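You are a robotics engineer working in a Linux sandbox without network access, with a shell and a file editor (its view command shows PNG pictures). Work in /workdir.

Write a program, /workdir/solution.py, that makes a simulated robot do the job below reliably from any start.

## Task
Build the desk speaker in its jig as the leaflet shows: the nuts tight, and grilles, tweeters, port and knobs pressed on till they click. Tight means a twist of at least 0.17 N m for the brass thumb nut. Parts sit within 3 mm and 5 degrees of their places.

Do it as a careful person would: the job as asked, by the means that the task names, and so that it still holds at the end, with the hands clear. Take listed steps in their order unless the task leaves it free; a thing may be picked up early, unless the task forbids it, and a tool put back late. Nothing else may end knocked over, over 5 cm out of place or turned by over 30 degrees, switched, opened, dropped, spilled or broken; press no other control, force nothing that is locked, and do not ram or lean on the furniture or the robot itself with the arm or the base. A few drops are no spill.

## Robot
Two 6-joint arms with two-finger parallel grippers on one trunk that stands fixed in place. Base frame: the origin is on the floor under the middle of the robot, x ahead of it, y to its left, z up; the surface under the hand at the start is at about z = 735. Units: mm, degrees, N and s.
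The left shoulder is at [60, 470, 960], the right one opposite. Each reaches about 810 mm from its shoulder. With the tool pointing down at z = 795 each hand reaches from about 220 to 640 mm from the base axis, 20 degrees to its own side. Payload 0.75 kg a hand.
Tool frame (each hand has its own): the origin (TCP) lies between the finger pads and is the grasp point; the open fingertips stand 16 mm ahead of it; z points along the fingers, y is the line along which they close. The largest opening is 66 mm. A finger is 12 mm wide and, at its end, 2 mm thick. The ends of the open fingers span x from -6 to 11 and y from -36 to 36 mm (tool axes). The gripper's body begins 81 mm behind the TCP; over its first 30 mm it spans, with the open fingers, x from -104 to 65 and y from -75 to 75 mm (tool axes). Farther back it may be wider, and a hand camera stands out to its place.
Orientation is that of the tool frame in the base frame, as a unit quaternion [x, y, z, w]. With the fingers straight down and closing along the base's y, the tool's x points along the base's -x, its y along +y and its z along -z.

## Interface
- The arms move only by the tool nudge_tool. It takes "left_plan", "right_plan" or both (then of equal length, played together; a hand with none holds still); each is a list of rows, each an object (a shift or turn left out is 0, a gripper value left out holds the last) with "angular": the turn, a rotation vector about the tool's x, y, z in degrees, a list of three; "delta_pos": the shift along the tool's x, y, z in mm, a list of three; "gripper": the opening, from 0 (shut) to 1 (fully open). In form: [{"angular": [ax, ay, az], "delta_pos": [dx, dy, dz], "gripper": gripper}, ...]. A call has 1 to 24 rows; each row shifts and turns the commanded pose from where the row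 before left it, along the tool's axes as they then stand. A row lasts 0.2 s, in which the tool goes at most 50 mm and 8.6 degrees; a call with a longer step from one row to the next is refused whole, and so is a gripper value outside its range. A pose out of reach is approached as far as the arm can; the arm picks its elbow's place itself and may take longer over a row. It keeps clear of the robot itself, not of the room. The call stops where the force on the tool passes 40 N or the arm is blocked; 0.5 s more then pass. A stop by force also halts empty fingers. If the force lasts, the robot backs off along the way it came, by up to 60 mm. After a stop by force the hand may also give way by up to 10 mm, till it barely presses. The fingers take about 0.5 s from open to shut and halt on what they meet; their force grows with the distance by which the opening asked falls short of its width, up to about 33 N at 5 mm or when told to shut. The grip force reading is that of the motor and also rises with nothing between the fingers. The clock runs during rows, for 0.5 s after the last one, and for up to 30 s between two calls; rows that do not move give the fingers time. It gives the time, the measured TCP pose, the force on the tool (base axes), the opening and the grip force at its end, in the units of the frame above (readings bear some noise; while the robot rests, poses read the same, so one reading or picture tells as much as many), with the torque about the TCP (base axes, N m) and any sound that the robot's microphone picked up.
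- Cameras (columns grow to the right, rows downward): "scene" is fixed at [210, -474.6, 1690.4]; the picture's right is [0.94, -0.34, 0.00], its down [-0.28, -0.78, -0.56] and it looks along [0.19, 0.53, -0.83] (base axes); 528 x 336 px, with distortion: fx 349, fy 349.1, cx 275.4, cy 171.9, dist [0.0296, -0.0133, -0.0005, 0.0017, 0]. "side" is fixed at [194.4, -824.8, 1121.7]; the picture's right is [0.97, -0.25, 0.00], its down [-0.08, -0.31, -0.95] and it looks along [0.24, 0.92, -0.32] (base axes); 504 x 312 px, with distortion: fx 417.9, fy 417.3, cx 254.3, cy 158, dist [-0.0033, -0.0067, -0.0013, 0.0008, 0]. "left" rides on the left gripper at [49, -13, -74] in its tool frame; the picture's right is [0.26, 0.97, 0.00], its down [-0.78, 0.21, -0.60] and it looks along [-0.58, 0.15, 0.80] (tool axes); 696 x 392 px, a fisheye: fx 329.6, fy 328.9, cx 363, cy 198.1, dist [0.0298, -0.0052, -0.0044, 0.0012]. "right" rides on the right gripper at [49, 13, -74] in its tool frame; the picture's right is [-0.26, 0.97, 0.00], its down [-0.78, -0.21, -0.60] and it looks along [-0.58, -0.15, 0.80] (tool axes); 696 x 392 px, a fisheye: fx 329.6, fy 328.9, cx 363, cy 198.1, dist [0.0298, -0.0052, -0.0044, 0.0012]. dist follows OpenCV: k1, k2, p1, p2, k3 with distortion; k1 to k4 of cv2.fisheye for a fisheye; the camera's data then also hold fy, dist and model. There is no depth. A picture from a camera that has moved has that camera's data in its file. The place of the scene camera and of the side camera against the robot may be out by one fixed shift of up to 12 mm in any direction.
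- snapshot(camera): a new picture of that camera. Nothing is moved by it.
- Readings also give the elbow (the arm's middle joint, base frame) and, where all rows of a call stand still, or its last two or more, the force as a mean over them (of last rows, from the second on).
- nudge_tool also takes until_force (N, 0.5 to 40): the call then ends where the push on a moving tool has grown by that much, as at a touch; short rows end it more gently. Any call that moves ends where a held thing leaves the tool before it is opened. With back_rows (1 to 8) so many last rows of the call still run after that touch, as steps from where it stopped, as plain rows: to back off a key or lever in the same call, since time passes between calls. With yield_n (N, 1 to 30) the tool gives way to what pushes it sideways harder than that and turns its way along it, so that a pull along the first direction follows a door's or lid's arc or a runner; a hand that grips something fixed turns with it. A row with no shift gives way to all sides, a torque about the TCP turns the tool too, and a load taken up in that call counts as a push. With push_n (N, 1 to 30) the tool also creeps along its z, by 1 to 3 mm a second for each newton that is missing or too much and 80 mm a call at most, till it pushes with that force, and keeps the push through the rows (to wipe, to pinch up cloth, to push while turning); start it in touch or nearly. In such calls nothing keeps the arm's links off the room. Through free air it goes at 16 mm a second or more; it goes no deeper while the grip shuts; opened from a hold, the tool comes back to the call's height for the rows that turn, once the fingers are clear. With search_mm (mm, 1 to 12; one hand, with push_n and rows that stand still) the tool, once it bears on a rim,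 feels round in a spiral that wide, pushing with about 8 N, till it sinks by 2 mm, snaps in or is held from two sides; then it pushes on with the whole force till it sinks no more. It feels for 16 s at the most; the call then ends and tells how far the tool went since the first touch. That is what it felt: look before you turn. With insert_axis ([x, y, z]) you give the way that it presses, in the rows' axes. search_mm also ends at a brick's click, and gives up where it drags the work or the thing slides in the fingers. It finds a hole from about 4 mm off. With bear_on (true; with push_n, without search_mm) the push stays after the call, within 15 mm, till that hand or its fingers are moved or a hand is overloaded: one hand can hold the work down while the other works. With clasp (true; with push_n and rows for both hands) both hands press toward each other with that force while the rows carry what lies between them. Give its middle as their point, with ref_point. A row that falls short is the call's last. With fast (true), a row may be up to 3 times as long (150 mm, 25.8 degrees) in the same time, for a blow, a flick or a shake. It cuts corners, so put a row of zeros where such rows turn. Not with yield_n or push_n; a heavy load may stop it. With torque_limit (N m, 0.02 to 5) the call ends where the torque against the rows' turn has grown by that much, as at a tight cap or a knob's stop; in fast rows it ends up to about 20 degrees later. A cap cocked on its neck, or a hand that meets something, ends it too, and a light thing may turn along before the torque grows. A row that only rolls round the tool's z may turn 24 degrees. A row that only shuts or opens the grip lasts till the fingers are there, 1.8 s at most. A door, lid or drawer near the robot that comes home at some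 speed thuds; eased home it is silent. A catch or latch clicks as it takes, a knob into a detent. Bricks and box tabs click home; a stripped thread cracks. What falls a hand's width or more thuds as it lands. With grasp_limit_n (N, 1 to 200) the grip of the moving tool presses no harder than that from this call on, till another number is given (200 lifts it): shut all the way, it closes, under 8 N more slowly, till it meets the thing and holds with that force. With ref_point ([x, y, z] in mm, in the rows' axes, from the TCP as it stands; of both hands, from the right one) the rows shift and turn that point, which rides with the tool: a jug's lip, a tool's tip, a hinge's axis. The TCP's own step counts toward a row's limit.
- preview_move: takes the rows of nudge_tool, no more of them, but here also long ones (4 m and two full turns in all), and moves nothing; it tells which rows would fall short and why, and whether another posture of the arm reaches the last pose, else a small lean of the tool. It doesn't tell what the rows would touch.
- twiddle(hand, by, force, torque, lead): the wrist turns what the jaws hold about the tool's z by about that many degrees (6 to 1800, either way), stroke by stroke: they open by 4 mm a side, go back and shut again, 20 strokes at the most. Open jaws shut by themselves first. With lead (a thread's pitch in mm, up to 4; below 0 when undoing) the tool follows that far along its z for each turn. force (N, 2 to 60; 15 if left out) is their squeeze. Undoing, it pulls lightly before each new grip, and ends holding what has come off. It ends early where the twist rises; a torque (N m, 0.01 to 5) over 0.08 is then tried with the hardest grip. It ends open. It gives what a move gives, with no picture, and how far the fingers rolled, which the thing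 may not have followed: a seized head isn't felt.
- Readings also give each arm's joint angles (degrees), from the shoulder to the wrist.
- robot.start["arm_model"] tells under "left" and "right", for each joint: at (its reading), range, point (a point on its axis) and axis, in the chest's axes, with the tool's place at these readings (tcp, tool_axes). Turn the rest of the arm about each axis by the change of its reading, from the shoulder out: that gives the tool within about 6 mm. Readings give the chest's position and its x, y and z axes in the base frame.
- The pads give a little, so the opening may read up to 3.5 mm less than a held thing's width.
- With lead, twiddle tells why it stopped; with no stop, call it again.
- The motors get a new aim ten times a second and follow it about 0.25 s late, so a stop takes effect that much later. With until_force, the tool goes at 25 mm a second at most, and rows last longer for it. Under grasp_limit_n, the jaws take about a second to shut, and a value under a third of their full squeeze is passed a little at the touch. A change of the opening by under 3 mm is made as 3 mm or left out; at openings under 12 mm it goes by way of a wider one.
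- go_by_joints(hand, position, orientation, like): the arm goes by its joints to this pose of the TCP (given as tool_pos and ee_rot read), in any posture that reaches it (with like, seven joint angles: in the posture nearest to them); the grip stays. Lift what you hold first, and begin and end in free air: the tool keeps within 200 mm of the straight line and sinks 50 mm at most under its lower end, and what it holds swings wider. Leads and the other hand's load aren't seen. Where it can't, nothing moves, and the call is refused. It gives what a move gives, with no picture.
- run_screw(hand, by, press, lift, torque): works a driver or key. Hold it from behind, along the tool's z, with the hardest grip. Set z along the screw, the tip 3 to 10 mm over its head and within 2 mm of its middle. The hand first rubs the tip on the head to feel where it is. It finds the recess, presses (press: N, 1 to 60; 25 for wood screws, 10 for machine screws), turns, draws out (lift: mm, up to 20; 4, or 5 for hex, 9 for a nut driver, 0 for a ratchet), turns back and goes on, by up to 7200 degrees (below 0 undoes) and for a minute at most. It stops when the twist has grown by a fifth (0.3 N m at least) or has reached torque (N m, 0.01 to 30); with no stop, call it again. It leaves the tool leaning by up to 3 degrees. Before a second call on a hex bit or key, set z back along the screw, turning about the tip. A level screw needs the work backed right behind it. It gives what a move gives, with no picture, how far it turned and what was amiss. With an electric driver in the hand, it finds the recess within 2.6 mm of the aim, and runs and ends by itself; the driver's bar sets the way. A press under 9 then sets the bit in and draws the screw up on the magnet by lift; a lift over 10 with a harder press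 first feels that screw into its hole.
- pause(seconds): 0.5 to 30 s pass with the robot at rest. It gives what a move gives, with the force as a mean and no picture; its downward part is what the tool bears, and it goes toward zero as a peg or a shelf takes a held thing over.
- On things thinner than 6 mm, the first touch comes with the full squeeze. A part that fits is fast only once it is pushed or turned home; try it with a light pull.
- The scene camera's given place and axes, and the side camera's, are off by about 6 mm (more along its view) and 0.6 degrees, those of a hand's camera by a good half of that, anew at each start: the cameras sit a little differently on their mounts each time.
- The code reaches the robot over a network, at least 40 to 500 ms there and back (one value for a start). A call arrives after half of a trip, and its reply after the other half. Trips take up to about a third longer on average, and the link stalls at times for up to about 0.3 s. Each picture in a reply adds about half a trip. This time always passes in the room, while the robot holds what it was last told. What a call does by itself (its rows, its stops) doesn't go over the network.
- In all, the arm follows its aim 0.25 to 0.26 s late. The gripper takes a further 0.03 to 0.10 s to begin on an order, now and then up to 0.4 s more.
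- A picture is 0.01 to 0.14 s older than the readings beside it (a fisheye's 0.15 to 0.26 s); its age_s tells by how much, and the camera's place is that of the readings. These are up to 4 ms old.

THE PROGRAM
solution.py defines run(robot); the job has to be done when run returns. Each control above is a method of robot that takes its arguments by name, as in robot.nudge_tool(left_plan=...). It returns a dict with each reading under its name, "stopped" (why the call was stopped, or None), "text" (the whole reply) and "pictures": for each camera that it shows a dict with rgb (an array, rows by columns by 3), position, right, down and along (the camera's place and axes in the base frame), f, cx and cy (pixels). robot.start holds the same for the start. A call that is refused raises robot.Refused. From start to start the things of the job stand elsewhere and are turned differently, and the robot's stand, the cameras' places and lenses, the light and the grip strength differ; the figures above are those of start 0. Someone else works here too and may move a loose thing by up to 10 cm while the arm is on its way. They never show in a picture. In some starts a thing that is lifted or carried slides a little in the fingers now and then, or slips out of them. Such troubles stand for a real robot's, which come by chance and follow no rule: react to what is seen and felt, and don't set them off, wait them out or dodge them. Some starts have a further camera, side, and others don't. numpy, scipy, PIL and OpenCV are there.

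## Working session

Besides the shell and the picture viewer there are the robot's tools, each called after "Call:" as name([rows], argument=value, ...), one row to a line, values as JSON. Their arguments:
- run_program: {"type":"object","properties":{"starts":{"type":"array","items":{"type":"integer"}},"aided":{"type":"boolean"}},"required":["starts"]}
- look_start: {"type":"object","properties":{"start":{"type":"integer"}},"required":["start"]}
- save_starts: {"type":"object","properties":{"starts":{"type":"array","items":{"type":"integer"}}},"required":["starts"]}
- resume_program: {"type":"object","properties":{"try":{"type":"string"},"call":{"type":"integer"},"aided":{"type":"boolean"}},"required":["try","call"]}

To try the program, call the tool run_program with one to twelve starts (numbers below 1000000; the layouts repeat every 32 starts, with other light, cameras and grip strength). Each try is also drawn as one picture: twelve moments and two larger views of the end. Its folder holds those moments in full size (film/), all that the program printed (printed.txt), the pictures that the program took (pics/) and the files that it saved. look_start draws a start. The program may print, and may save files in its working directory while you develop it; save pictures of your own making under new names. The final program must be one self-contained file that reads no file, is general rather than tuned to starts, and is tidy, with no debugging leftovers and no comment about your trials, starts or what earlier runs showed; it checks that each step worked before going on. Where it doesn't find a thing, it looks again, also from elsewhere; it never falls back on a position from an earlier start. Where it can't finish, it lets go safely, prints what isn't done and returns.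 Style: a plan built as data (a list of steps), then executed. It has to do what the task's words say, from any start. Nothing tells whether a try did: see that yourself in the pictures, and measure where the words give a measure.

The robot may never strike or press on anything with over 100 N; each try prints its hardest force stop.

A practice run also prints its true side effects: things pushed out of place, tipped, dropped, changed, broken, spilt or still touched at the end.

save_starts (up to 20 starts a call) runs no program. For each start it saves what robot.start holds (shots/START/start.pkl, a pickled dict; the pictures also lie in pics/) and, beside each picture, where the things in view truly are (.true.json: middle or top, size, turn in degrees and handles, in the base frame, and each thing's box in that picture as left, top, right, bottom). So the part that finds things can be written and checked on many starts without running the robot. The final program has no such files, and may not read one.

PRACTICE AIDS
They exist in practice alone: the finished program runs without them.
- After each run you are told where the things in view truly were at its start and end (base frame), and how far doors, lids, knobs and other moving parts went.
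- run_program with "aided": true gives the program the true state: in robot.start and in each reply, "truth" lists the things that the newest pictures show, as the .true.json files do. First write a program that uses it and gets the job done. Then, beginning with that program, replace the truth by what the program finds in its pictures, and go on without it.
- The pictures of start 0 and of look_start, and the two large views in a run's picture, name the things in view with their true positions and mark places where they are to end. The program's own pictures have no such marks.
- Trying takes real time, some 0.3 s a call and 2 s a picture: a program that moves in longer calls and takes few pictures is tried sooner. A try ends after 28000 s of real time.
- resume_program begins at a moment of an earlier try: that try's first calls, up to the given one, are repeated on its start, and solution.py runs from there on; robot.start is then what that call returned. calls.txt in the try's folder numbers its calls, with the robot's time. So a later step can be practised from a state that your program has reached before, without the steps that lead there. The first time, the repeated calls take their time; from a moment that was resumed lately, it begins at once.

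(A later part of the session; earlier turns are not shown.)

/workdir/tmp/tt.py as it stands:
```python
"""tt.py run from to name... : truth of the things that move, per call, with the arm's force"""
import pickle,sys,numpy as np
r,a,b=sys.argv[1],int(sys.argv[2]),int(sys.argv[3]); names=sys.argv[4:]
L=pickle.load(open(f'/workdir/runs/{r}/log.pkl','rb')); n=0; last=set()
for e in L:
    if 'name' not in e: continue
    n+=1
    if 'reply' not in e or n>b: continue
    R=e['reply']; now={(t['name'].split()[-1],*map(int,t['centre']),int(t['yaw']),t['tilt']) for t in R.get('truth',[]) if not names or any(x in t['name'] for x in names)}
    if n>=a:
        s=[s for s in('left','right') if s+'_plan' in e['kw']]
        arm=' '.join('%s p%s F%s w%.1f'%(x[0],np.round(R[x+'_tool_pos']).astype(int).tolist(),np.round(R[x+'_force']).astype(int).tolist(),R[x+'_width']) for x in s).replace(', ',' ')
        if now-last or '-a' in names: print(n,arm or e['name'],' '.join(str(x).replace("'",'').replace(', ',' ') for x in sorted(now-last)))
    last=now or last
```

```bash
cd /workdir/tmp; cat b1.py; cat t63.py; cat ../src/i_plan.py
```

```text
import re,glob,numpy as np,os
def nums(s): return [float(x) for x in re.findall(r'-?\d+\.?\d*',s)]
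rows=[]
for f in sorted(glob.glob('/workdir/runs/01[5-9]_start*/trace.txt')+glob.glob('/workdir/runs/020_start*/trace.txt')):
    cur=None
    for l in open(f):
        w=l.split()
        if len(w)<3: continue
        if w[2]=='LEG':
            cur=None
            if w[3]=='baffle' and w[5]=='lay_in': cur=dict(r=f.split('/')[3],p=int(w[7]),side=w[6][0],held=[],lost=''); rows.append(cur)
        elif cur is not None:
            if w[2]=='shut': cur['shut']=nums(' '.join(w[3:]))
            if w[2]=='held': 
                n=nums(' '.join(w[4:])); cur['held'].append(n[9:] if n[8]>n[0]+.12 else n[2:8])
            if w[2]=='LOST': cur['lost']='LOST'
for c in sorted(rows,key=lambda c:c['p']):
    if 'shut' not in c: continue
    h=np.array(c['held']) if c['held'] else np.zeros((1,6))
    print(c['r'][1:3]+c['r'][9:],c['side'],c['p'],'w%.1f'%c['shut'][0],'miss x%.1f z%.1f'%(c['shut'][2],c['shut'][4]),'held x%.1f z%.1f'%(h[0,0],h[0,2]),'piv',h[:,4].round(0),c['lost'])
"""t63.py RUN_startN: pads relative to the dividers, smoothed, by leg"""
import pickle,numpy as np,sys,re
np.set_printoptions(suppress=True,precision=1,linewidth=200)
LAY=pickle.load(open('lay.pkl','rb'))
for r in sys.argv[1:]:
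    s=int(r.split('start')[1]); C=LAY[s%32][1][:2,3]
    L=[e for e in pickle.load(open(f'/workdir/runs/{r}/log.pkl','rb')) if 'name' in e]
    marks=[(int(l.split()[0]),' '.join(l.split()[2:4]).replace('LEG ','')) for l in open(f'/workdir/runs/{r}/trace.txt') if (' LEG ' in l and 'set_down' not in l) or 'first stroke' in l]
    inside=lambda t:abs(t['centre'][1]-C[1])<135 and abs(t['centre'][0]-C[0])<65
    def rel(n):
        T=L[n].get('reply',{}).get('truth',[]); out=np.full(4,np.nan)
        for t in T:
            if 'pad' in t['name'] and t['centre'][2]<762 and inside(t):
                k=t['centre'][1]>C[1]; out[2*k:2*k+2]=np.array(t['centre'][:2])-C-(0,84.5*(2*k-1))
        return out
    A=np.array([rel(n) for n in range(len(L))]); print('==',r); line=''
    for (m,name),(m2,_) in zip(marks,marks[1:]+[(len(L),'')]):
        seg=A[m:m2]; seg=seg[~np.isnan(seg).all(1)]
        if len(seg) and name not in('pad',): line+=' | %d %s %s'%(m,name.split()[0][:5],' '.join('%.0f'%v for v in np.nanmean(seg[-5:],0)))
    print(line)

# ---------------------------------------------------------------------------------------------
# Choosing how to hold a part, and by which way it gets to its place
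# ---------------------------------------------------------------------------------------------

PICK_SLACK, RELEASE_SLACK = 11.0, 6.0
RELAY_COST, HOPELESS = 5.0, 40.0
LONGEST_STROKE, LEFT_TILT = 240, 8
BACKED_OFF = pose((15, 0, -70))
SHOULDER_MOUNT = (174.0, 362.0)  # it reaches so far ahead, from so far aside on
HAND_CORNERS = [(x, s * y, z) for x, y, z in ((76, 30, -85), (34, 75, -81), (-32, 75, -81), (-104, 25, -98)) for s in SIGNS]


class Slant:
    """A turn of a part about its lowest corner, with a shift that keeps that corner off the walls till it is so deep.

    righting: row by row, the shares of the turn and of the shift, and a swing to the side in degrees."""

    def __init__(self, corner, turn, shift, depth=0.0, righting=()):
        self.corner, self.turn, self.shift = (np.array(vector, float) for vector in (corner, turn, shift))
        self.depth, self.righting = depth, righting

    def pose(self, turn=1.0, shift=1.0, swing=0.0):
        return shifted(turned(pose(), rot_z(swing) @ rot(turn * self.turn), self.corner), shift * self.shift)


SQUARE = Slant((0, 0, 0), (0, 0, 0), (0, 0, 0))


class Step:
    """A part and its seat in the cabinet's axes.

    entry: how far over the seat it may first touch. finish: how it is fixed there.
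    release: how it lies in the seat when it is let go. slant: how it is held to get one corner in first.
    hover: where it is held for the first look, from its first touch. stop: another seat to change grip in.
    slack: how far aside of the seat it may show at the end."""

    def __init__(self, kind, seat, entry=0.0, finish="set_down", release=SQUARE, slant=SQUARE, hover=(0, 0, 9),
                 stop=None, slack=4.5):
        self.kind, self.entry, self.finish, self.slant, self.slack = kind, entry, finish, slant, slack
        self.seat, self.hover = pose(seat) if np.ndim(seat) == 1 else seat, np.array(hover, float)
        self.release = self.seat @ release.pose()
        self.stop = stop and Step(kind, stop, entry, finish, release, slant, hover)

    def approach(self, cabinet):
        return shifted(cabinet @ self.release @ self.slant.pose(), self.entry * UP + self.hover)


class Hold:
    """A hand on a part. G is the tool's pose in the part's axes; stroke is how far it can turn the part in its seat."""

    def __init__(self, side, grip, turn):
        self.side, self.grip, self.pitch, self.stroke = side, grip, turn[1], 0
        self.G = self.planned = grip.tool(*turn)
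        self.cost = grip.cost + 0.05 * max(self.pitch, -2 * self.pitch)


class Leg:
    """One carry, to a step's seat. At each end the part counts as turned within its symmetry as the hold needs."""

    def __init__(self, cost, hold=None, step=None, first_turn=None, last_turn=None):
        self.cost, self.hold, self.step, self.first_turn, self.last_turn = cost, hold, step, first_turn, last_turn


def posture_cost(side, T, longest, lowest):
    """What it counts against a pose that the arm is near its limits there."""
    spare = longest - stretch(side, T)
    x, y, _ = apply(T, HAND_CORNERS).T
    if spare < 2 or np.any((x < SHOULDER_MOUNT[0]) & (np.abs(y) > SHOULDER_MOUNT[1])):
        return np.inf
    _, lift, elbow, roll, bend, spin = joints_of(side, T)
    if lift > lowest or elbow > 165 or abs(roll) > 115 or not 24 < bend < 118 or abs(spin) > 158:
        return np.inf
    return max(0, 16 - spare) / 6 + max(0, lift - lowest + 5) / 3 + max(0, 50 - bend) / 12 + (spin / 110) ** 2


def shortlist(table):
    """The two cheapest holds for each arm and pitch, the cheapest first."""
    holds = []
    for hold in sorted(table, key=lambda hold: table[hold][0]):
        if sum((other.side, other.pitch) == (hold.side, hold.pitch) for other in holds) < 2:
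            holds.append(hold)
    return holds


class Planner:
    """Its tables give, for each hold that works at a place, the cost and the part's best turn for it."""

    def __init__(self, bench, part):
        self.bench, self.part, self.kind, self.relief = bench, part, part.kind, bench.relief(part)
        self.limits = {side: (bench.calibration.longest(side), bench.calibration.lowest(side)) for side in SIDES}
        self.turns = [upright(0, 0, 0, -yaw) for yaw in range(0, 360, self.kind.period)]
        self.holds = [Hold(side, grip, turn) for side in SIDES for grip in self.kind.grips for turn in grip.turns]

    def cost(self, hold, T, approach, slack, bound=np.inf):
        side, grasp = hold.side, T @ hold.G
        cost = posture_cost(side, approach @ hold.G, *self.limits[side]) + hold.cost
        if cost >= bound or any(np.isinf(posture_cost(side, U, *self.limits[side])) for U in (grasp, grasp @ BACKED_OFF)):
            return np.inf
        for failed in self.bench.awkward:
            twist = twist_between(failed, grasp, failed[:3, 3])
            cost += 4 * np.exp(-np.sum(np.square(twist / (60, 60, 60, 20, 20, 20))))
        return cost + self.relief.penalty(apply(grasp, hand_points(side, min(FULL_OPENING, hold.grip.width + slack))))

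    def table(self, holds, T, approach, slack):
        table = {}
        for hold in holds:
            for turn in self.turns:
                bound = table.get(hold, (np.inf,))[0]
                cost = self.cost(hold, T @ turn, approach @ turn, slack, bound)
                if cost < bound:
                    table[hold] = cost, turn
        return table

    def taking(self, holds, T):
        return self.table(holds, T, lifted(T, self.kind.height + 10), PICK_SLACK)

    def hardship(self, T):
        """The cost of the easiest way to take the part from a pose."""
        return min([HOPELESS] + [cost for cost, _ in self.taking(self.holds, T).values()])

    def giving(self, holds, step):
        cabinet = self.bench.cabinet
        if step.finish == "sweep":
            return self.sweeping(holds, [cabinet @ step.along(run, 0) for run in np.linspace(0, step.length, 20)])
        if step.finish == "screw_on":
            return self.turning(holds, cabinet @ step.release, step.approach(cabinet))
        table = self.table(holds, cabinet @ step.release, step.approach(cabinet), RELEASE_SLACK)
        if step.finish == "bed_down":
            return {hold: (cost + max(0, abs(hold.pitch) - 14), turn) for hold, (cost, turn) in table.items()}
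        return table

    def sweeping(self, holds, poses):
        """A sweep costs as much as its worst pose."""
        table = self.table(holds, poses[0], lifted(poses[0], RIM), 0)
        return {hold: (max([cost] + [self.cost(hold, T, T, 0) for T in poses]), turn) for hold, (cost, turn) in table.items()}

    def turning(self, holds, T, approach):
        """For a nut, the best turn is the one from which the hand can go on clockwise the farthest."""
        table = {}
        for hold in holds:
            costs = [self.cost(hold, T @ turn, approach @ turn, PICK_SLACK) for turn in self.turns] * 2
            spins = [joints_of(hold.side, T @ turn @ hold.G)[5] for turn in self.turns] * 2
            for first, turn in enumerate(self.turns):
                for last in range(first + 1, first + LONGEST_STROKE // self.kind.period + 1):
                    if abs(spins[last] - spins[last - 1]) > 60:
                        break
                    stroke = (last - first) * self.kind.period
                    cost = max(costs[first:last + 1]) + 500 / stroke
                    if cost < table.get(hold, (np.inf,))[0]:
                        table[hold], hold.stroke = (cost, turn), stroke
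        return table

    def free_places(self):
        """Free places on the table between the arms."""
        angle = np.linspace(0, 2 * np.pi, 24, False)
        disc = np.vstack([r * np.c_[np.cos(angle), np.sin(angle), 0 * angle] for r in np.linspace(0, self.kind.radius, 5)])
        places = []
        for aside, back in product(sorted(range(-200, 201, 20), key=abs), (190, 165, 140, 115)):
            T = upright(self.bench.cabinet[0, 3] - back, aside, TABLE)
            if all(distance(T, U) > 30 for U in places) and self.relief.depths(apply(T, disc))[-1] < 0:
                places.append(T)
        return places

    def stops(self, step):
        """Where the part may be put down for a while: a free seat, or a free place on the table."""
        cabinet = self.bench.cabinet
        seats = [stop for stop in [step.stop]
                 if stop and all(distance(part.T, cabinet @ stop.seat) > 20 for part in self.bench.parts)]
        places = self.free_places()[:12] if self.kind.foot == TABLE else []
        return seats + [Step(self.kind, inv(cabinet) @ T @ upright(0, 0, 0, yaw), hover=(0, 0, 14))
                        for T in places for yaw in range(0, self.kind.period, 30)]

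    def righting(self):
        """The carry to a free place that turns a toppled part the farthest toward its feet. It falls the rest of the way."""
        kind, taking, best = self.kind, self.taking(self.holds, self.part.T), Leg(np.inf)
        places = [T @ upright(0, 0, 0, yaw) for T in self.free_places()[::2] if T[0, 3] > TRUNK_FRONT + 75
                  for yaw in range(0, 360, 30)]
        wanted = min(kind.tilt - LEFT_TILT, TOPPLED_PITCHES[-1] - TOPPLED_PITCHES[0])
        for hold in shortlist(taking):
            room = {1: TOPPLED_PITCHES[-1] - hold.pitch, -1: hold.pitch - TOPPLED_PITCHES[0], 0: 0}[round(hold.G[1, 1])]
            raised = kind.shape.resting(kind.tilt - min(wanted, room)) @ inv(kind.shape.P)
            so_far = taking[hold][0] + 0.4 * max(0, wanted - room)
            for T in places:
                cost = so_far + self.cost(hold, T @ raised, lifted(T @ raised, 14), RELEASE_SLACK, best.cost - so_far)
                if cost < best.cost:
                    step = Step(kind, inv(self.bench.cabinet) @ T @ raised, finish="tip_down", hover=(0, 0, 14))
                    best = Leg(cost, hold, step, taking[hold][1], pose())
        return best

    def first_leg(self, step):
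        """The first carry of the best way to a step's seat, straight or by a stop where the grip is changed."""
        if self.kind.tilt:
            return self.righting()
        taking, giving = self.taking(self.holds, self.part.T), self.giving(self.holds, step)
        best = min((Leg(taking[hold][0] + giving[hold][0], hold, step, taking[hold][1], giving[hold][1])
                    for hold in taking if hold in giving), key=lambda leg: leg.cost, default=Leg(np.inf))
        first, second = shortlist(taking), shortlist(giving)
        if first and second and best.cost > taking[first[0]][0] + giving[second[0]][0] + RELAY_COST:
            for stop in self.stops(step):
                again = self.taking(second, self.bench.cabinet @ stop.seat)
                onward = RELAY_COST + min((again[hold][0] + giving[hold][0] for hold in again), default=np.inf)
                for hold, (cost, turn) in self.giving(first, stop).items():
                    if taking[hold][0] + cost + onward < best.cost:
                        best = Leg(taking[hold][0] + cost + onward, hold, stop, taking[hold][1], turn)
        return best if best.cost < np.inf else Leg(np.inf)
```

```bash
cd /workdir/tmp; sed -i "s#glob.glob('/workdir/runs/020_start\*/trace.txt')#glob.glob('/workdir/runs/02[0-9]_start*/trace.txt')#" b1.py; python b1.py | awk '$3>=16'; python b1.py | wc -l; for r in 019 020 021 022; do for d in ../runs/${r}_start*/; do grep -h -B12 "LOST .* slipped" $d/trace.txt | grep -E "LEG|shut|left the tool|LOST" | grep -B3 slipped | awk -v d=$(basename $d) '/shut/{s=$1" "$2} /left the tool/{t=$1" "$2" row "$8} /slipped/{print d, $4, "shut at", s, "lost at", t; s="";t=""}'; done; done
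```

```text
1512 l 16 w30.1 miss x0.1 z0.0 held x-1.3 z0.3 piv [-4. -1.] 
1615 l 16 w30.4 miss x1.6 z-0.7 held x0.0 z-1.6 piv [ 0. -0. -0.] 
1712 l 16 w29.8 miss x-0.2 z-0.4 held x-1.1 z0.3 piv [-1. -0.] 
1719 l 16 w29.9 miss x0.1 z0.1 held x-1.2 z0.2 piv [-0. -0.] 
1851 l 16 w30.4 miss x1.4 z0.8 held x-0.2 z-0.5 piv [-0. -0.] 
1919 l 16 w30.2 miss x0.8 z0.3 held x0.1 z-0.5 piv [0. 0.] 
2076 l 16 w29.8 miss x-0.2 z0.1 held x-1.0 z0.3 piv [-2. -0.] 
2176 l 16 w30.1 miss x-0.2 z0.3 held x-1.1 z1.1 piv [-6. -1.] 
2283 l 16 w30.4 miss x0.4 z0.1 held x-2.8 z-0.3 piv [-0. -0.] 
1518 l 24 w30.4 miss x1.0 z-1.1 held x-0.0 z0.6 piv [-1. -0.] 
1525 l 24 w30.8 miss x-0.0 z0.6 held x-1.6 z0.2 piv [ 0. -0.] 
1526 l 24 w32.1 miss x2.4 z7.8 held x-0.7 z0.9 piv [-4. -3. -2. -2. -3.  0.  0.  0. -0. -0.] 
1527 l 24 w30.8 miss x-0.3 z0.1 held x-0.2 z3.4 piv [-5.  1. -0.] 
1628 l 24 w31.2 miss x1.2 z0.1 held x-1.2 z1.2 piv [-11.   0.] 
1630 l 24 w30.4 miss x0.6 z-0.8 held x-0.5 z0.3 piv [-1. -0.] 
1631 l 24 w31.3 miss x0.3 z-0.6 held x-0.5 z-1.1 piv [-0. -0.] 
166 l 24 w31.0 miss x0.5 z0.0 held x0.0 z0.0 piv [0.] LOST
166 l 24 w31.0 miss x-0.0 z0.5 held x-1.9 z0.3 piv [-0. -0.] 
1726 l 24 w31.1 miss x1.4 z1.0 held x-0.8 z0.3 piv [-0. -0.] 
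176 l 24 w31.0 miss x1.0 z0.8 held x-1.0 z0.3 piv [-0. -0.] 
1837 l 24 w30.8 miss x0.8 z0.3 held x-0.3 z3.3 piv [-8.  0.] 
1928 l 24 w31.2 miss x0.7 z-0.3 held x-0.1 z4.7 piv [-0. -6. -1.] 
2070 l 24 w30.1 miss x0.2 z0.2 held x-0.9 z1.9 piv [-9.] LOST
2081 l 24 w30.4 miss x0.2 z0.2 held x-1.3 z2.2 piv [-8. -0.] 
2082 l 24 w30.9 miss x-0.1 z0.5 held x-0.7 z0.2 piv [ 0. -3. -1.] 
2170 l 24 w30.1 miss x0.1 z0.4 held x-2.2 z1.7 piv [-1. -0.] 
2181 l 24 w30.8 miss x0.5 z0.9 held x-1.2 z1.1 piv [-1. -0.] 
2182 l 24 w30.4 miss x0.5 z-0.3 held x-1.3 z2.1 piv [-6. -0.] 
2269 l 24 w30.2 miss x0.5 z-0.6 held x-1.3 z1.5 piv [-10.  -0.] 
2291 l 24 w31.4 miss x1.0 z1.3 held x-1.2 z0.3 piv [-3. -0.] 
2294 l 24 w31.1 miss x0.7 z0.1 held x-2.4 z2.6 piv [-10.   0.] 
1615 l 28 w31.3 miss x1.9 z0.2 held x-0.7 z-0.2 piv [ 0. -0. -4. -1.] 
1516 l 36 w31.7 miss x1.3 z0.4 held x-0.3 z0.8 piv [-4.  1.] 
1521 l 36 w30.1 miss x-1.1 z-0.3 held x-0.6 z3.0 piv [ 1. -0.] 
1526 l 36 w34.8 miss x3.5 z6.8 held x1.9 z1.8 piv [6. 2.] LOST
1721 l 36 w30.7 miss x-1.0 z0.0 held x-0.7 z4.9 piv [ 1. -0.] 
1848 l 36 w31.0 miss x-0.2 z-0.8 held x-1.6 z1.0 piv [-0.  0.] 
1916 l 36 w29.8 miss x-1.5 z-0.6 held x-0.8 z2.0 piv [0. 0.] 
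2085 l 36 w31.6 miss x0.4 z0.3 held x-0.5 z0.8 piv [-3.  2. -0.] 
2185 l 36 w29.1 miss x-1.6 z-1.2 held x-1.4 z2.3 piv [1. 0.] 
2280 l 36 w29.2 miss x-1.0 z-1.7 held x0.0 z0.0 piv [0.] LOST
98
019_start28 nut shut at 411 874s lost at 412 876s row 4
020_start70 baffle shut at 320 682s lost at 326 695s row 4
020_start70 driver shut at 1070 2212s lost at 1072 2216s row 5
020_start72 driver shut at 682 1507s lost at 685 1514s row 11
020_start74 amplifier shut at 36 106s lost at 38 110s row 6
020_start74 nut shut at 440 892s lost at 441 894s row 4
020_start78 nut shut at 370 734s lost at 372 739s row 6
020_start85 nut shut at 646 1402s lost at 649 1409s row 7
021_start72 nut shut at 385 817s lost at 395 838s row 6
021_start75 nut shut at 189 361s lost at 191 365s row 6
021_start75 nut shut at 238 464s lost at 241 468s row 1
021_start75 nut shut at 255 497s lost at 257 499s row 1
021_start75 nut shut at 359 700s lost at 371 725s row 6
021_start78 nut shut at 339 717s lost at 350 738s row 5
021_start85 nut shut at 255 556s lost at 256 559s row 4
021_start88 nut shut at  lost at 303 628s row 5
021_start88 nut shut at 319 667s lost at 320 669s row 4
022_start64 amplifier shut at 27 80s lost at 29 82s row 1
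022_start64 divider shut at 169 345s lost at 171 348s row 5
022_start67 driver shut at 693 1319s lost at 694 1321s row 4
022_start80 baffle shut at 293 544s lost at 296 551s row 13
022_start80 nut shut at 582 1114s lost at 583 1117s row 4
022_start80 driver shut at 1111 2136s lost at 1114 2140s row 6
022_start91 driver shut at 687 1532s lost at 689 1536s row 6
```

```bash
cd /workdir/tmp; python b1.py | awk '$3<16' | cut -c1-80; ls ../runs/022_start80/ | grep -E "^o02(8[5-9]|9)|^o030"; sed -n '/LEG baffle/,/LEG nut/p' ../runs/022_start69/trace.txt | cut -c1-200; python tt.py 022_start69 270 289 baffle
```

```text
1615 l 0 w30.4 miss x0.8 z4.8 held x1.1 z0.4 piv [6. 4.] 
1714 l 0 w30.8 miss x0.9 z0.5 held x-0.5 z-0.5 piv [ 0. -0.] 
2078 l 0 w30.8 miss x0.9 z0.0 held x-0.3 z-0.1 piv [ 0. -0.] 
2178 l 0 w30.2 miss x0.7 z-0.0 held x-0.3 z-0.2 piv [0. 0.] 
1510 l 8 w29.8 miss x0.5 z0.1 held x0.1 z0.1 piv [-0. -0.] 
1519 l 8 w30.2 miss x0.9 z1.7 held x0.3 z-0.4 piv [-0.  0.] 
1524 l 8 w29.2 miss x0.2 z-0.5 held x-0.6 z-0.3 piv [-0. -0.] 
154 l 8 w29.6 miss x-0.0 z0.2 held x-0.7 z-0.3 piv [-0. -0.] 
157 l 8 w29.5 miss x0.0 z-0.1 held x-0.5 z-0.0 piv [-0. -0.] 
1611 l 8 w30.0 miss x0.0 z0.5 held x-0.6 z-0.3 piv [ 0. -0.] 
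1613 l 8 w30.0 miss x0.6 z-0.2 held x0.2 z-0.3 piv [ 0. -0.] 
1614 l 8 w30.2 miss x0.2 z-0.2 held x0.5 z-1.3 piv [-0. -0.] 
1615 l 8 w30.1 miss x1.9 z1.0 held x0.7 z-1.4 piv [-0.  0. -2. -0.] 
1615 l 8 w30.1 miss x-0.8 z0.7 held x-0.9 z-1.5 piv [-0.  0. -0. -0.  2. -0.] 
1620 l 8 w29.7 miss x0.8 z-0.3 held x0.3 z-0.8 piv [ 0. -0.] 
1622 l 8 w30.2 miss x0.7 z-0.1 held x0.8 z-0.8 piv [0. 0.] 
1629 l 8 w29.8 miss x-0.2 z-0.1 held x-1.0 z-0.4 piv [0. 0.] 
1631 l 8 w30.2 miss x0.1 z-0.1 held x0.0 z0.0 piv [0.] LOST
168 l 8 w29.6 miss x0.2 z-0.5 held x-0.4 z-0.6 piv [-0.  0.] 
170 l 8 w30.1 miss x-0.3 z-0.1 held x-0.3 z-1.2 piv [ 0. -0.] 
1711 l 8 w29.6 miss x0.6 z-0.2 held x0.0 z-0.3 piv [ 0. -0.] 
1713 l 8 w30.0 miss x0.5 z0.1 held x0.9 z-0.2 piv [-0. -0.] 
1715 l 8 w30.1 miss x-0.7 z0.3 held x-0.9 z-1.2 piv [ 0. -0.] 
172 l 8 w29.5 miss x0.1 z0.4 held x-0.1 z-0.3 piv [-0. -0.] 
177 l 8 w29.5 miss x0.5 z-0.6 held x-0.1 z-0.3 piv [-0. -0.] 
1832 l 8 w29.6 miss x-0.1 z0.2 held x-0.7 z-1.1 piv [-0.  0.] 
1833 l 8 w30.2 miss x0.5 z1.6 held x-0.7 z0.6 piv [-2. -0.] 
1834 l 8 w29.5 miss x-0.2 z0.2 held x-0.8 z-0.1 piv [-0. -0.] 
1835 l 8 w30.2 miss x0.3 z1.6 held x-0.7 z-0.6 piv [-0. -0.] 
1836 l 8 w29.8 miss x1.2 z0.4 held x0.5 z-0.5 piv [-3. -7.] LOST
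1839 l 8 w30.6 miss x1.6 z4.4 held x0.1 z-0.8 piv [-0. -0.  0.] 
1841 l 8 w30.0 miss x0.6 z1.1 held x0.2 z-0.7 piv [0. 0.] 
1845 l 8 w29.6 miss x-0.3 z-0.3 held x-1.1 z-0.4 piv [-0. -0.] 
1855 l 8 w29.7 miss x0.3 z-0.1 held x0.3 z-0.7 piv [-0. -0.] 
1913 l 8 w30.0 miss x1.0 z0.2 held x0.5 z-0.3 piv [-1.  0.] 
192 l 8 w29.8 miss x0.4 z0.8 held x-0.1 z0.0 piv [-1. -0.] 
1920 l 8 w29.7 miss x-0.7 z-0.5 held x-1.3 z-0.7 piv [-0. -0.] 
199 l 8 w30.2 miss x0.2 z0.2 held x-0.1 z-0.3 piv [-1.  0.] 
2066 l 8 w29.5 miss x-0.0 z-0.1 held x-0.9 z-0.6 piv [-0. -0.] 
2072 l 8 w30.2 miss x-0.0 z0.3 held x-0.2 z-0.3 piv [-2. -0.] 
2074 l 8 w29.8 miss x0.5 z0.3 held x-0.2 z-0.4 piv [-0. -0.] 
2075 l 8 w29.9 miss x0.3 z-0.3 held x-0.0 z-0.7 piv [-0. -0.] 
2079 l 8 w30.0 miss x-0.0 z0.3 held x-0.8 z-0.7 piv [-0. -0.] 
2088 l 8 w29.5 miss x0.3 z0.1 held x-0.4 z-0.2 piv [-0. -0.] 
2166 l 8 w29.7 miss x0.8 z0.4 held x-0.4 z0.1 piv [ 0. -0.] 
2172 l 8 w30.2 miss x0.4 z1.5 held x-0.3 z-0.8 piv [0. 0.] 
2174 l 8 w29.6 miss x0.3 z0.3 held x-0.5 z-0.5 piv [-0. -0.] 
2175 l 8 w29.6 miss x0.4 z-0.2 held x-0.5 z-0.6 piv [-0. -0.] 
2179 l 8 w30.0 miss x0.4 z0.1 held x-1.2 z-0.5 piv [-1. -0.] 
2188 l 8 w30.2 miss x-0.4 z1.7 held x-0.4 z-0.0 piv [-4. -0.] 
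2264 l 8 w30.2 miss x0.8 z0.7 held x0.3 z-1.2 piv [-1.  0.] 
2265 l 8 w29.5 miss x0.2 z-0.1 held x-0.9 z0.2 piv [-0. -0.] 
2267 l 8 w29.7 miss x0.6 z0.2 held x0.0 z-0.5 piv [-0. -0.] 
2271 l 8 w29.5 miss x0.4 z0.0 held x-0.5 z-0.3 piv [-0. -0.] 
2273 l 8 w30.4 miss x0.2 z0.6 held x-0.2 z-0.8 piv [-0.  0.] 
2277 l 8 w30.2 miss x0.3 z0.7 held x-0.2 z-0.6 piv [-0. -0.] 
2287 l 8 w30.4 miss x0.5 z0.7 held x0.4 z-0.4 piv [0. 0. 0.] 
o0285_host.jpg
o0285_seated.jpg
o0290_sight.jpg
o0301_stray.jpg
o0304_stray.jpg
o0307_stray.jpg
263 520s LEG baffle 4.80 lay_in left 24 0 [459.3 355.7 755.0] -89.68 [530.8 31.1 804.0] -89.61
268 528s sight baffle 0.92 355 0.84 [-1.44 5.31 0.08 0.24 0.05 0.06]
270 533s down [0.33 -0.39 -0.65]
271 534s shut 30.20 32.90 [0.50 -0.32 -0.59]
276 542s held baffle 0.33 51 [0.47 -0.43 0.48 -0.10 -2.00 0.80] 0.74 [-1.26 1.40 1.46 1.82 -9.77 1.82]
276 542s host 0.81 101 [-0.74 1.80 -0.83 0.22 0.01 -0.02]
276 542s line up [-38.7 9.21 -18.6 10.1 -0.61 2.41]
278 545s held baffle 0.84 162 [-0.01 -0.02 -0.00 0.12 -0.18 0.06] 0.85 [0.00 -0.01 0.01 0.11 -0.19 0.07]
278 545s host 0.98 40 [0.39 0.00 0.07 0.00 0.87 0.10]
278 545s line up [-1.07 0.29 0.40 0.06 0.10 0.25]
279 548s feed 21.11 [1.27 -0.01 22.2 -0.06 -0.41 -0.03]
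280 549s feed 17.66 [1.79 -0.29 19.7 -0.13 -0.49 0.05]
281 551s feed 15.22 [1.94 -0.15 18.5 -0.17 -0.53 0.11]
282 552s lean [0.29 0.90 15.5 0.12 0.03 0.08]
283 554s feed 10.96 [0.56 -0.69 11.9 0.09 -0.29 0.04]
284 555s feed 7.35 [0.67 -0.72 8.10 0.17 -0.25 0.06]
285 557s feed 3.60 [0.59 -0.22 2.85 -0.03 -0.17 0.09]
286 558s feed -1.65 [0.90 -0.39 1.45 -0.07 -0.39 -0.01]
289 563s seated baffle 0.94 362 0.84 [0.10 3.23 0.14 0.08 0.04 0.07]
289 563s LEG nut 4.39 screw_on left 8 225 [428.7 64.2 735.0] -0.00 [480.0 150.8 813.0] 75.39
271 l p[402 355 771] F[3 2 10] w30.2 (baffle 460 356 760 -91 0)
272 l p[402 355 795] F[0 0 -7] w30.2 (baffle 461 355 784 -91 0)
273 l p[402 356 879] F[0 -1 -7] w30.0 (baffle 460 355 867 -91 5)
274 l p[509 24 881] F[-12 10 -3] w29.6 (baffle 566 23 868 -93 10)
275 l p[509 24 867] F[3 -3 0] w29.4 (baffle 567 23 854 -93 10)
277 l p[473 26 848] F[12 -12 -5] w29.4 (baffle 530 30 834 -90 0)
279 l p[473 26 844] F[1 -2 1] w29.4 (baffle 530 31 830 -90 0)
280 l p[473 26 842] F[2 0 1] w29.4 (baffle 531 30 828 -90 1)
281 l p[473 26 841] F[2 -1 6] w29.4 (baffle 531 30 827 -90 1)
282 l p[472 27 838] F[-5 6 0] w29.4 (baffle 529 31 824 -90 0)
283 l p[472 26 834] F[-1 -1 0] w29.4 (baffle 530 31 820 -90 0)
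284 l p[472 26 830] F[0 0 1] w29.4 (baffle 530 31 816 -90 0)
285 l p[472 26 825] F[-1 2 0] w29.4 (baffle 530 31 811 -90 0)
286 l p[473 26 824] F[0 1 9] w29.4 (baffle 530 31 810 -90 0)
287 l p[473 27 847] F[1 -2 -4] w38.4 (baffle 530 31 809 -90 0)
```

```bash
cd /workdir/tmp; cat > n11.py <<'EOF'
"""every capture: true miss of the nut before the sink, and the pads' jump"""
import pickle,numpy as np,sys,re,glob,os
from scipy.spatial.transform import Rotation
np.set_printoptions(suppress=True,precision=1,linewidth=220)
def nums(s): return np.array([float(x) for x in re.findall(r'-?\d+\.?\d*',s)])
for d in sorted(glob.glob(f'/workdir/runs/{sys.argv[1]}_start*/')):
    L=[e for e in pickle.load(open(d+'log.pkl','rb')) if 'name' in e]; tr={}
    for l in open(d+'trace.txt'):
        w=l.split()
        if w and w[0].isdigit(): tr.setdefault(int(w[0]),[]).append(w[2:])
    def get(n,name): return [np.array(t['centre']+[t['yaw'],t['tilt']]) for t in L[n-1].get('reply',{}).get('truth',[]) if name in t['name']]
    leg=None
    for n in sorted(tr):
        for t in tr[n]:
            if t[0]=='LEG': leg=t
            if t[0]=='host': host=nums(' '.join(t))
            if t[0]=='settle': st=nums(' '.join(t))
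            if t[0]=='pulled':
                k=n-1
                while not any(q[0]=='feed' for q in tr.get(k,[])): k-=1
                fd=nums(' '.join([q for q in tr[k] if q[0]=='feed'][0])); side=leg[4]; seat=nums(' '.join(leg[7:]))[4:6]
                near=lambda j:([p for p in get(j,'nut') if np.linalg.norm(p[:2]-seat)<14]+[np.full(5,np.nan)])[0]
                R=Rotation.from_quat(L[k-1]['reply'][side+'_ee_rot']).as_matrix(); y=R[:2,1]/np.linalg.norm(R[:2,1]); x=np.array([-y[1],y[0]]); x*=np.sign(x@R[:2,0])
                def rel(j):
                    D=get(j,'divider'); P=sorted(get(j,'pad'),key=lambda p:p[1])
                    return (np.array(P)[:,:2]-np.mean(D,0)[:2]).ravel() if len(D)==2 and len(P)==2 else np.full(4,np.nan)
                a,b=near(k-1),near(k); dn=(a-b)[:2]; B=[get(j,'baffle') for j in (k-1,k,n)]
                print(d[-3:-1],k,side[0],leg[5],'cnt %3d'%host[1],'nut moved x%.1f y%.1f'%(dn@x,dn@y),'z',a[2],b[2],'settle',st[:3],'feed',fd[:3],'w',fd[-1],'baffle',(B[1][0]-B[0][0])[:3] if all(B) else '','pads',rel(k)-rel(k-1),rel(n)-rel(k),'pull',nums(' '.join(t))[[2,4]])
EOF
python n11.py 022 | grep -v "^80"
```

```text
64 327 l 0 cnt  64 nut moved x-1.0 y2.0 z 834.0 828.0 settle [-1.   0.5 -0.1] feed [-0.1 -0.3  4.5] w 24.1 baffle [0. 0. 0.] pads [0. 0. 0. 0.] [ 1. -1.  0. -1.] pull [19.8 10.6]
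64 406 l 16 cnt  87 nut moved x1.0 y1.0 z 834.0 828.0 settle [ 0.9 -1.3  1.5] feed [ 0.3 -0.9  6. ] w 23.9 baffle [0. 0. 0.] pads [0. 0. 0. 0.] [-1.  1.  0.  0.] pull [19.2 24.4]
64 441 l 16 cnt  48 nut moved x0.0 y0.0 z 832.0 828.0 settle [-0.1 -0.4  0.3] feed [-0.6 -1.1  4.2] w 23.1 baffle [0. 0. 0.] pads [0. 0. 0. 0.] [-0.5 -1.   0.5 -1. ] pull [-0.1 23.2]
64 515 r 16 cnt 307 nut moved x0.2 y-1.0 z 831.0 826.0 settle [ 0.6 -0.  -0.1] feed [-0.1 -0.2  6. ] w 24.4 baffle [ 0. -1.  0.] pads [ 1.  1. -1.  0.] [0. 0. 0. 0.] pull [24.9 14.3]
64 626 r 32 cnt 167 nut moved x0.7 y-1.2 z 834.0 826.0 settle [ 0.1 -0.3  1.3] feed [-0.5  0.   4.8] w 23.7 baffle [0. 0. 0.] pads [0. 0. 0. 0.] [0. 0. 0. 0.] pull [19.6  4.5]
65 256 l 0 cnt  96 nut moved x0.4 y-2.2 z 832.0 826.0 settle [-0.1 -0.2 -0.8] feed [-1.3  0.8  4.3] w 24.5 baffle [0. 0. 0.] pads [ 0.  0. -1.  0.] [ 0.  0.  0. -1.] pull [22.9 11.5]
65 327 l 8 cnt 103 nut moved x2.0 y1.0 z 832.0 826.0 settle [-1.1  0.  -0.2] feed [-0.5  1.8  4.3] w 24.8 baffle [0. 0. 0.] pads [0. 0. 0. 0.] [ 0.5  0.  -0.5  0. ] pull [21.6  7.7]
65 401 r 0 cnt 203 nut moved x1.2 y0.7 z 830.0 826.0 settle [-0.1 -0.3 -1.4] feed [ 0.  -0.1  3.2] w 24.7 baffle [ 0. -1.  0.] pads [ 0.5  1.5 -0.5  0.5] [1. 0. 1. 0.] pull [32.7 11.9]
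65 492 r 28 cnt 235 nut moved x-1.0 y-0.0 z 831.0 828.0 settle [ 0.2  0.1 -1.1] feed [ 0.8 -0.6  5.2] w 23.0 baffle [0. 0. 0.] pads [0. 0. 0. 0.] [0. 0. 0. 0.] pull [20.3 23. ]
65 504 r 28 cnt 230 nut moved x1.0 y0.0 z 830.0 826.0 settle [-0.1  0.2 -1.8] feed [-0.3  0.2  4.2] w 23.0 baffle [0. 1. 0.] pads [ 0.5  0.  -0.5  0. ] [-0.5  0.   0.5  0. ] pull [23.8  4.7]
67 280 l 0 cnt  58 nut moved x1.0 y-0.2 z 833.0 826.0 settle [-0.1  0.2 -0.6] feed [-0.2  0.6  4.6] w 24.1 baffle [ 0. -1.  0.] pads [0. 0. 0. 0.] [ 0.  0. -1.  0.] pull [20.3  6.9]
67 380 l 0 cnt  66 nut moved x2.0 y-0.4 z 831.0 826.0 settle [ 0.3  0.2 -0. ] feed [-0.1  0.4  5.5] w 24.8 baffle [1. 2. 0.] pads [-1.5 -2.   0.5 -3. ] [1. 0. 0. 0.] pull [22.2  7.9]
67 451 r 0 cnt 207 nut moved x0.9 y-0.3 z 833.0 826.0 settle [-0.2  0.3  0.5] feed [-0.3  0.5  6.3] w 23.7 baffle [0. 0. 0.] pads [-0.5  0.  -0.5  0. ] [0. 0. 1. 0.] pull [22.7 12.8]
67 552 r 20 cnt 275 nut moved x2.0 y-0.1 z 833.0 826.0 settle [-0.4 -0.3 -0.4] feed [-0.4  0.9  5.6] w 24.1 baffle [0. 0. 0.] pads [-0.5  0.  -0.5  0. ] [0. 0. 0. 0.] pull [22.5  0. ]
69 306 l 8 cnt  83 nut moved x-0.3 y-1.0 z 831.0 826.0 settle [-0.3  0.1  0.2] feed [-0.7  0.3  4.5] w 24.8 baffle [0. 0. 0.] pads [0. 0. 1. 0.] [0.5 0.  0.5 0. ] pull [22.8 10.9]
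69 378 l 24 cnt  73 nut moved x-0.9 y-0.5 z 831.0 826.0 settle [-0.1 -0.1 -1.4] feed [0.4 0.  3.5] w 23.1 baffle [0. 0. 0.] pads [-0.5  0.5 -0.5  0.5] [ 0.5 -0.5  0.5 -0.5] pull [20.7  9.2]
69 484 r 0 cnt 237 nut moved x0.7 y-1.2 z 832.0 826.0 settle [ 0.4  0.9 -0.5] feed [ 0.1 -0.5  4.4] w 23.1 baffle [0. 0. 0.] pads [ 0.5  0.  -0.5  0. ] [0. 1. 1. 1.] pull [23.6  8.2]
69 564 r 32 cnt 178 nut moved x-2.2 y-0.4 z 832.0 826.0 settle [ 0.1  1.1 -0.4] feed [-0.2 -0.   6.2] w 23.1 baffle [0. 0. 0.] pads [0. 0. 0. 0.] [0. 0. 0. 0.] pull [21.7  1.9]
71 319 l 0 cnt  69 nut moved x1.2 y0.7 z 832.0 826.0 settle [-0.4 -0.2  0.2] feed [-0.8 -0.7  5.6] w 23.9 baffle [ 0. -1.  0.] pads [ 0.  0.  0. -1.] [ 0.  0. -1.  0.] pull [21.5  9.9]
71 392 l 24 cnt  63 nut moved x0.0 y0.0 z 831.0 826.0 settle [-0.1  0.1 -1.1] feed [-0.6  0.9  5.6] w 23.0 baffle [0. 0. 0.] pads [0.5 0.  0.5 0. ] [ 1.  0. -1.  0.] pull [20.5  8.3]
71 487 r 0 cnt 221 nut moved x1.0 y-0.2 z 832.0 826.0 settle [-0.  -0.3 -1.5] feed [-0.6  0.3  2.8] w 23.0 baffle [1. 0. 0.] pads [ 0.5  0.  -0.5  1. ] [ 0.5  0.   0.5 -1. ] pull [22.3  8.3]
71 571 r 28 cnt 204 nut moved x2.0 y0.1 z 829.0 826.0 settle [ 0.2 -0.5 -2.5] feed [-0.2  1.1  5.8] w 23.0 baffle [0. 0. 0.] pads [0. 0. 0. 0.] [1. 0. 1. 0.] pull [25.5 10.1]
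73 276 l 0 cnt  86 nut moved x1.0 y-0.2 z 832.0 826.0 settle [ 0.2  0.4 -0.2] feed [0.3 0.8 6.5] w 24.7 baffle [0. 0. 0.] pads [0.5 0.5 0.5 0.5] [-0.5  0.  -1.5  0. ] pull [20.   7.5]
73 360 l 0 cnt 106 nut moved x1.0 y0.0 z 831.0 826.0 settle [-0.4 -0.3 -1.4] feed [ 0.  -0.2  5.6] w 24.1 baffle [0. 0. 0.] pads [-1.  0. -1. -1.] [1. 0. 1. 1.] pull [19. 15.]
73 455 r 0 cnt 236 nut moved x0.9 y-0.3 z 833.0 826.0 settle [-0.1 -0.3  0.4] feed [-0.2 -0.4  4. ] w 24.5 baffle [ 1. -1.  0.] pads [-0.5  2.  -0.5  1. ] [ 0.5 -1.   0.5 -1. ] pull [22.1 11.6]
73 553 r 28 cnt 220 nut moved x0.0 y0.0 z 826.0 826.0 settle [ 0.1  0.4 -2.3] feed [0.4 0.9 6.4] w 23.1 baffle [0. 0. 0.] pads [0. 0. 0. 0.] [-1.   0.5  0.   0.5] pull [20.   7.3]
77 284 l 0 cnt  78 nut moved x1.9 y-2.1 z 835.0 826.0 settle [ 0.2 -0.1  0.4] feed [-1.2  1.3  5.7] w 24.7 baffle [-1.  0.  0.] pads [ 0.5  0.5 -0.5 -0.5] [ 0.5 -1.  -0.5  0. ] pull [22.2 16.9]
77 377 l 0 cnt 105 nut moved x1.0 y-1.0 z 831.0 826.0 settle [ 0.1  0.1 -1.8] feed [0.2 0.1 4.1] w 23.0 baffle [ 0.  0. -1.] pads [0. 0. 0. 0.] [0. 0. 0. 0.] pull [23.8  8.3]
77 453 r 28 cnt 304 nut moved x-1.0 y-1.0 z 833.0 826.0 settle [-0.   0.6  2.5] feed [-0.4 -0.1  4.7] w 23.4 baffle [0. 0. 0.] pads [ 2.5 -1.5  0.5 -0.5] [0. 1. 0. 0.] pull [20.5  9.4]
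77 545 r 40 cnt 219 nut moved x-0.3 y-1.0 z 830.0 826.0 settle [ 0.1 -0.1 -2.3] feed [-0.7  0.   2.7] w 23.0 baffle [0. 0. 0.] pads [ 0.  0.  0. -1.] [0.5 0.  0.5 0. ] pull [19.2 22.9]
77 554 r 40 cnt 221 nut moved x-0.5 y-1.9 z 837.0 826.0 settle [-0.5  0.2 -0.2] feed [-0.6  0.6  3.6] w 23.2 baffle [1. 0. 0.] pads [ 0. -1.  0.  0.] [0. 0. 0. 0.] pull [25.2  0. ]
83 330 l 20 cnt  78 nut moved x1.0 y-1.0 z 832.0 826.0 settle [-0.5 -0.3  0. ] feed [-0.5 -0.2  6.2] w 24.0 baffle [0. 0. 0.] pads [0. 0. 0. 0.] [0. 0. 0. 0.] pull [21.5 10.2]
83 429 l 8 cnt  61 nut moved x0.5 y-0.9 z 836.0 826.0 settle [-0.2 -0.1  0.3] feed [-0.4  0.1  4.8] w 24.3 baffle [ 1.  0. -1.] pads [-0.5  1.   0.5  1. ] [ 0.5 -1.  -1.5 -1. ] pull [22.3  0. ]
83 547 r 16 cnt 299 nut moved x0.0 y0.0 z 832.0 826.0 settle [ 0.2  0.  -0.2] feed [ 0.7 -0.2  5.4] w 23.0 baffle [1. 0. 0.] pads [-1.  0.  0.  0.] [0. 0. 0. 1.] pull [21.9  1.9]
83 643 r 32 cnt 146 nut moved x0.7 y-1.2 z 833.0 826.0 settle [0.2 0.2 0.8] feed [-1.1 -1.3  1.5] w 22.9 baffle [0. 0. 0.] pads [0. 0. 0. 0.] [-1.  0.  0.  0.] pull [10.8 23. ]
87 237 l 0 cnt  80 nut moved x2.2 y0.4 z 830.0 826.0 settle [ 0.   0.3 -1.2] feed [0.3 0.9 4.1] w 23.0 baffle [0. 0. 0.] pads [-1.  0.  0.  0.] [0. 0. 0. 0.] pull [29.4  0. ]
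87 313 l 0 cnt  92 nut moved x0.0 y0.0 z 830.0 826.0 settle [-0.1  0.3 -0.9] feed [-0.6  0.3  4.6] w 23.0 baffle [ 0.  0. -1.] pads [ 0.5  0.  -0.5  0. ] [-1.  0.  0.  0.] pull [21.5  0. ]
87 391 r 0 cnt 204 nut moved x0.0 y0.0 z 830.0 826.0 settle [-0.3 -0.4 -1.2] feed [-0.3  0.3  6.3] w 25.0 baffle [0. 0. 0.] pads [ 0.  0. -1.  0.] [0. 0. 1. 0.] pull [23.  0.]
87 463 r 20 cnt 290 nut moved xnan ynan z 832.0 nan settle [ 0.1 -0.5  0.5] feed [-0.8  0.2  1.1] w 11.5 baffle [0. 0. 0.] pads [1. 0. 0. 0.] [-1.  0.  0.  0.] pull [35.  0.]
87 551 r 20 cnt 285 nut moved x1.5 y-1.6 z 832.0 826.0 settle [ 0.3 -0.1 -0.9] feed [-0.7  0.4  6. ] w 23.0 baffle [0. 0. 0.] pads [ 0.5 -1.  -0.5  0. ] [0.5 0.  0.5 0. ] pull [25.2  0. ]
91 317 l 0 cnt  92 nut moved x-0.5 y-1.9 z 832.0 826.0 settle [ 0.3  0.4 -1. ] feed [-0.7 -0.3  4.9] w 23.5 baffle [0. 0. 0.] pads [0. 0. 0. 0.] [ 0.  -0.5  0.  -0.5] pull [22.4  4.3]
91 418 l 28 cnt  71 nut moved x-0.9 y-0.5 z 832.0 826.0 settle [ 0.2  0.3 -0.9] feed [0.1 0.4 5.2] w 23.0 baffle [0. 0. 0.] pads [-0.5  0.  -0.5  0. ] [0. 0. 0. 0.] pull [22.5  3.6]
91 521 r 0 cnt 263 nut moved x0.4 y-1.4 z 834.0 826.0 settle [0.7 0.3 0.6] feed [ 0.  -0.1  5.3] w 23.5 baffle [ 0. -1.  0.] pads [0.  0.5 0.  0.5] [ 0.  -0.5  0.  -0.5] pull [21.6  5.8]
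91 615 r 0 cnt 303 nut moved x-0.4 y1.4 z 832.0 826.0 settle [-1.2  0.  -1.4] feed [0.2 0.5 5.7] w 23.0 baffle [0. 0. 0.] pads [0. 0. 0. 0.] [0. 0. 0. 0.] pull [19.3 10.3]
94 266 l 24 cnt  94 nut moved x0.2 y1.0 z 829.0 826.0 settle [-1.1  1.1 -3.3] feed [0.5 0.3 4.5] w 24.8 baffle [0. 0. 0.] pads [0. 0. 0. 1.] [0. 0. 0. 0.] pull [23.7  7.4]
94 354 l 20 cnt  64 nut moved x1.1 y-1.7 z 831.0 826.0 settle [-0.4 -0.2 -1.7] feed [0.2 1.2 4.1] w 23.0 baffle [0. 0. 0.] pads [ 0.  0. -1.  0.] [0. 0. 0. 0.] pull [23.3  4.5]
94 463 r 0 cnt 197 nut moved x-0.7 y1.2 z 832.0 826.0 settle [-1.4 -0.3 -1.5] feed [-0.2  0.3  5.3] w 24.7 baffle [0. 0. 0.] pads [0. 0. 0. 0.] [0.5 0.  0.5 0. ] pull [20.9 11.8]
94 570 r 32 cnt 196 nut moved x0.0 y0.0 z 826.0 826.0 settle [1.  1.5 3.7] feed [ 0.9  1.4 15.9] w 0.3 baffle [0. 0. 0.] pads [0. 0. 0. 0.] [0. 0. 0. 0.] pull [37.2  0.3]
```

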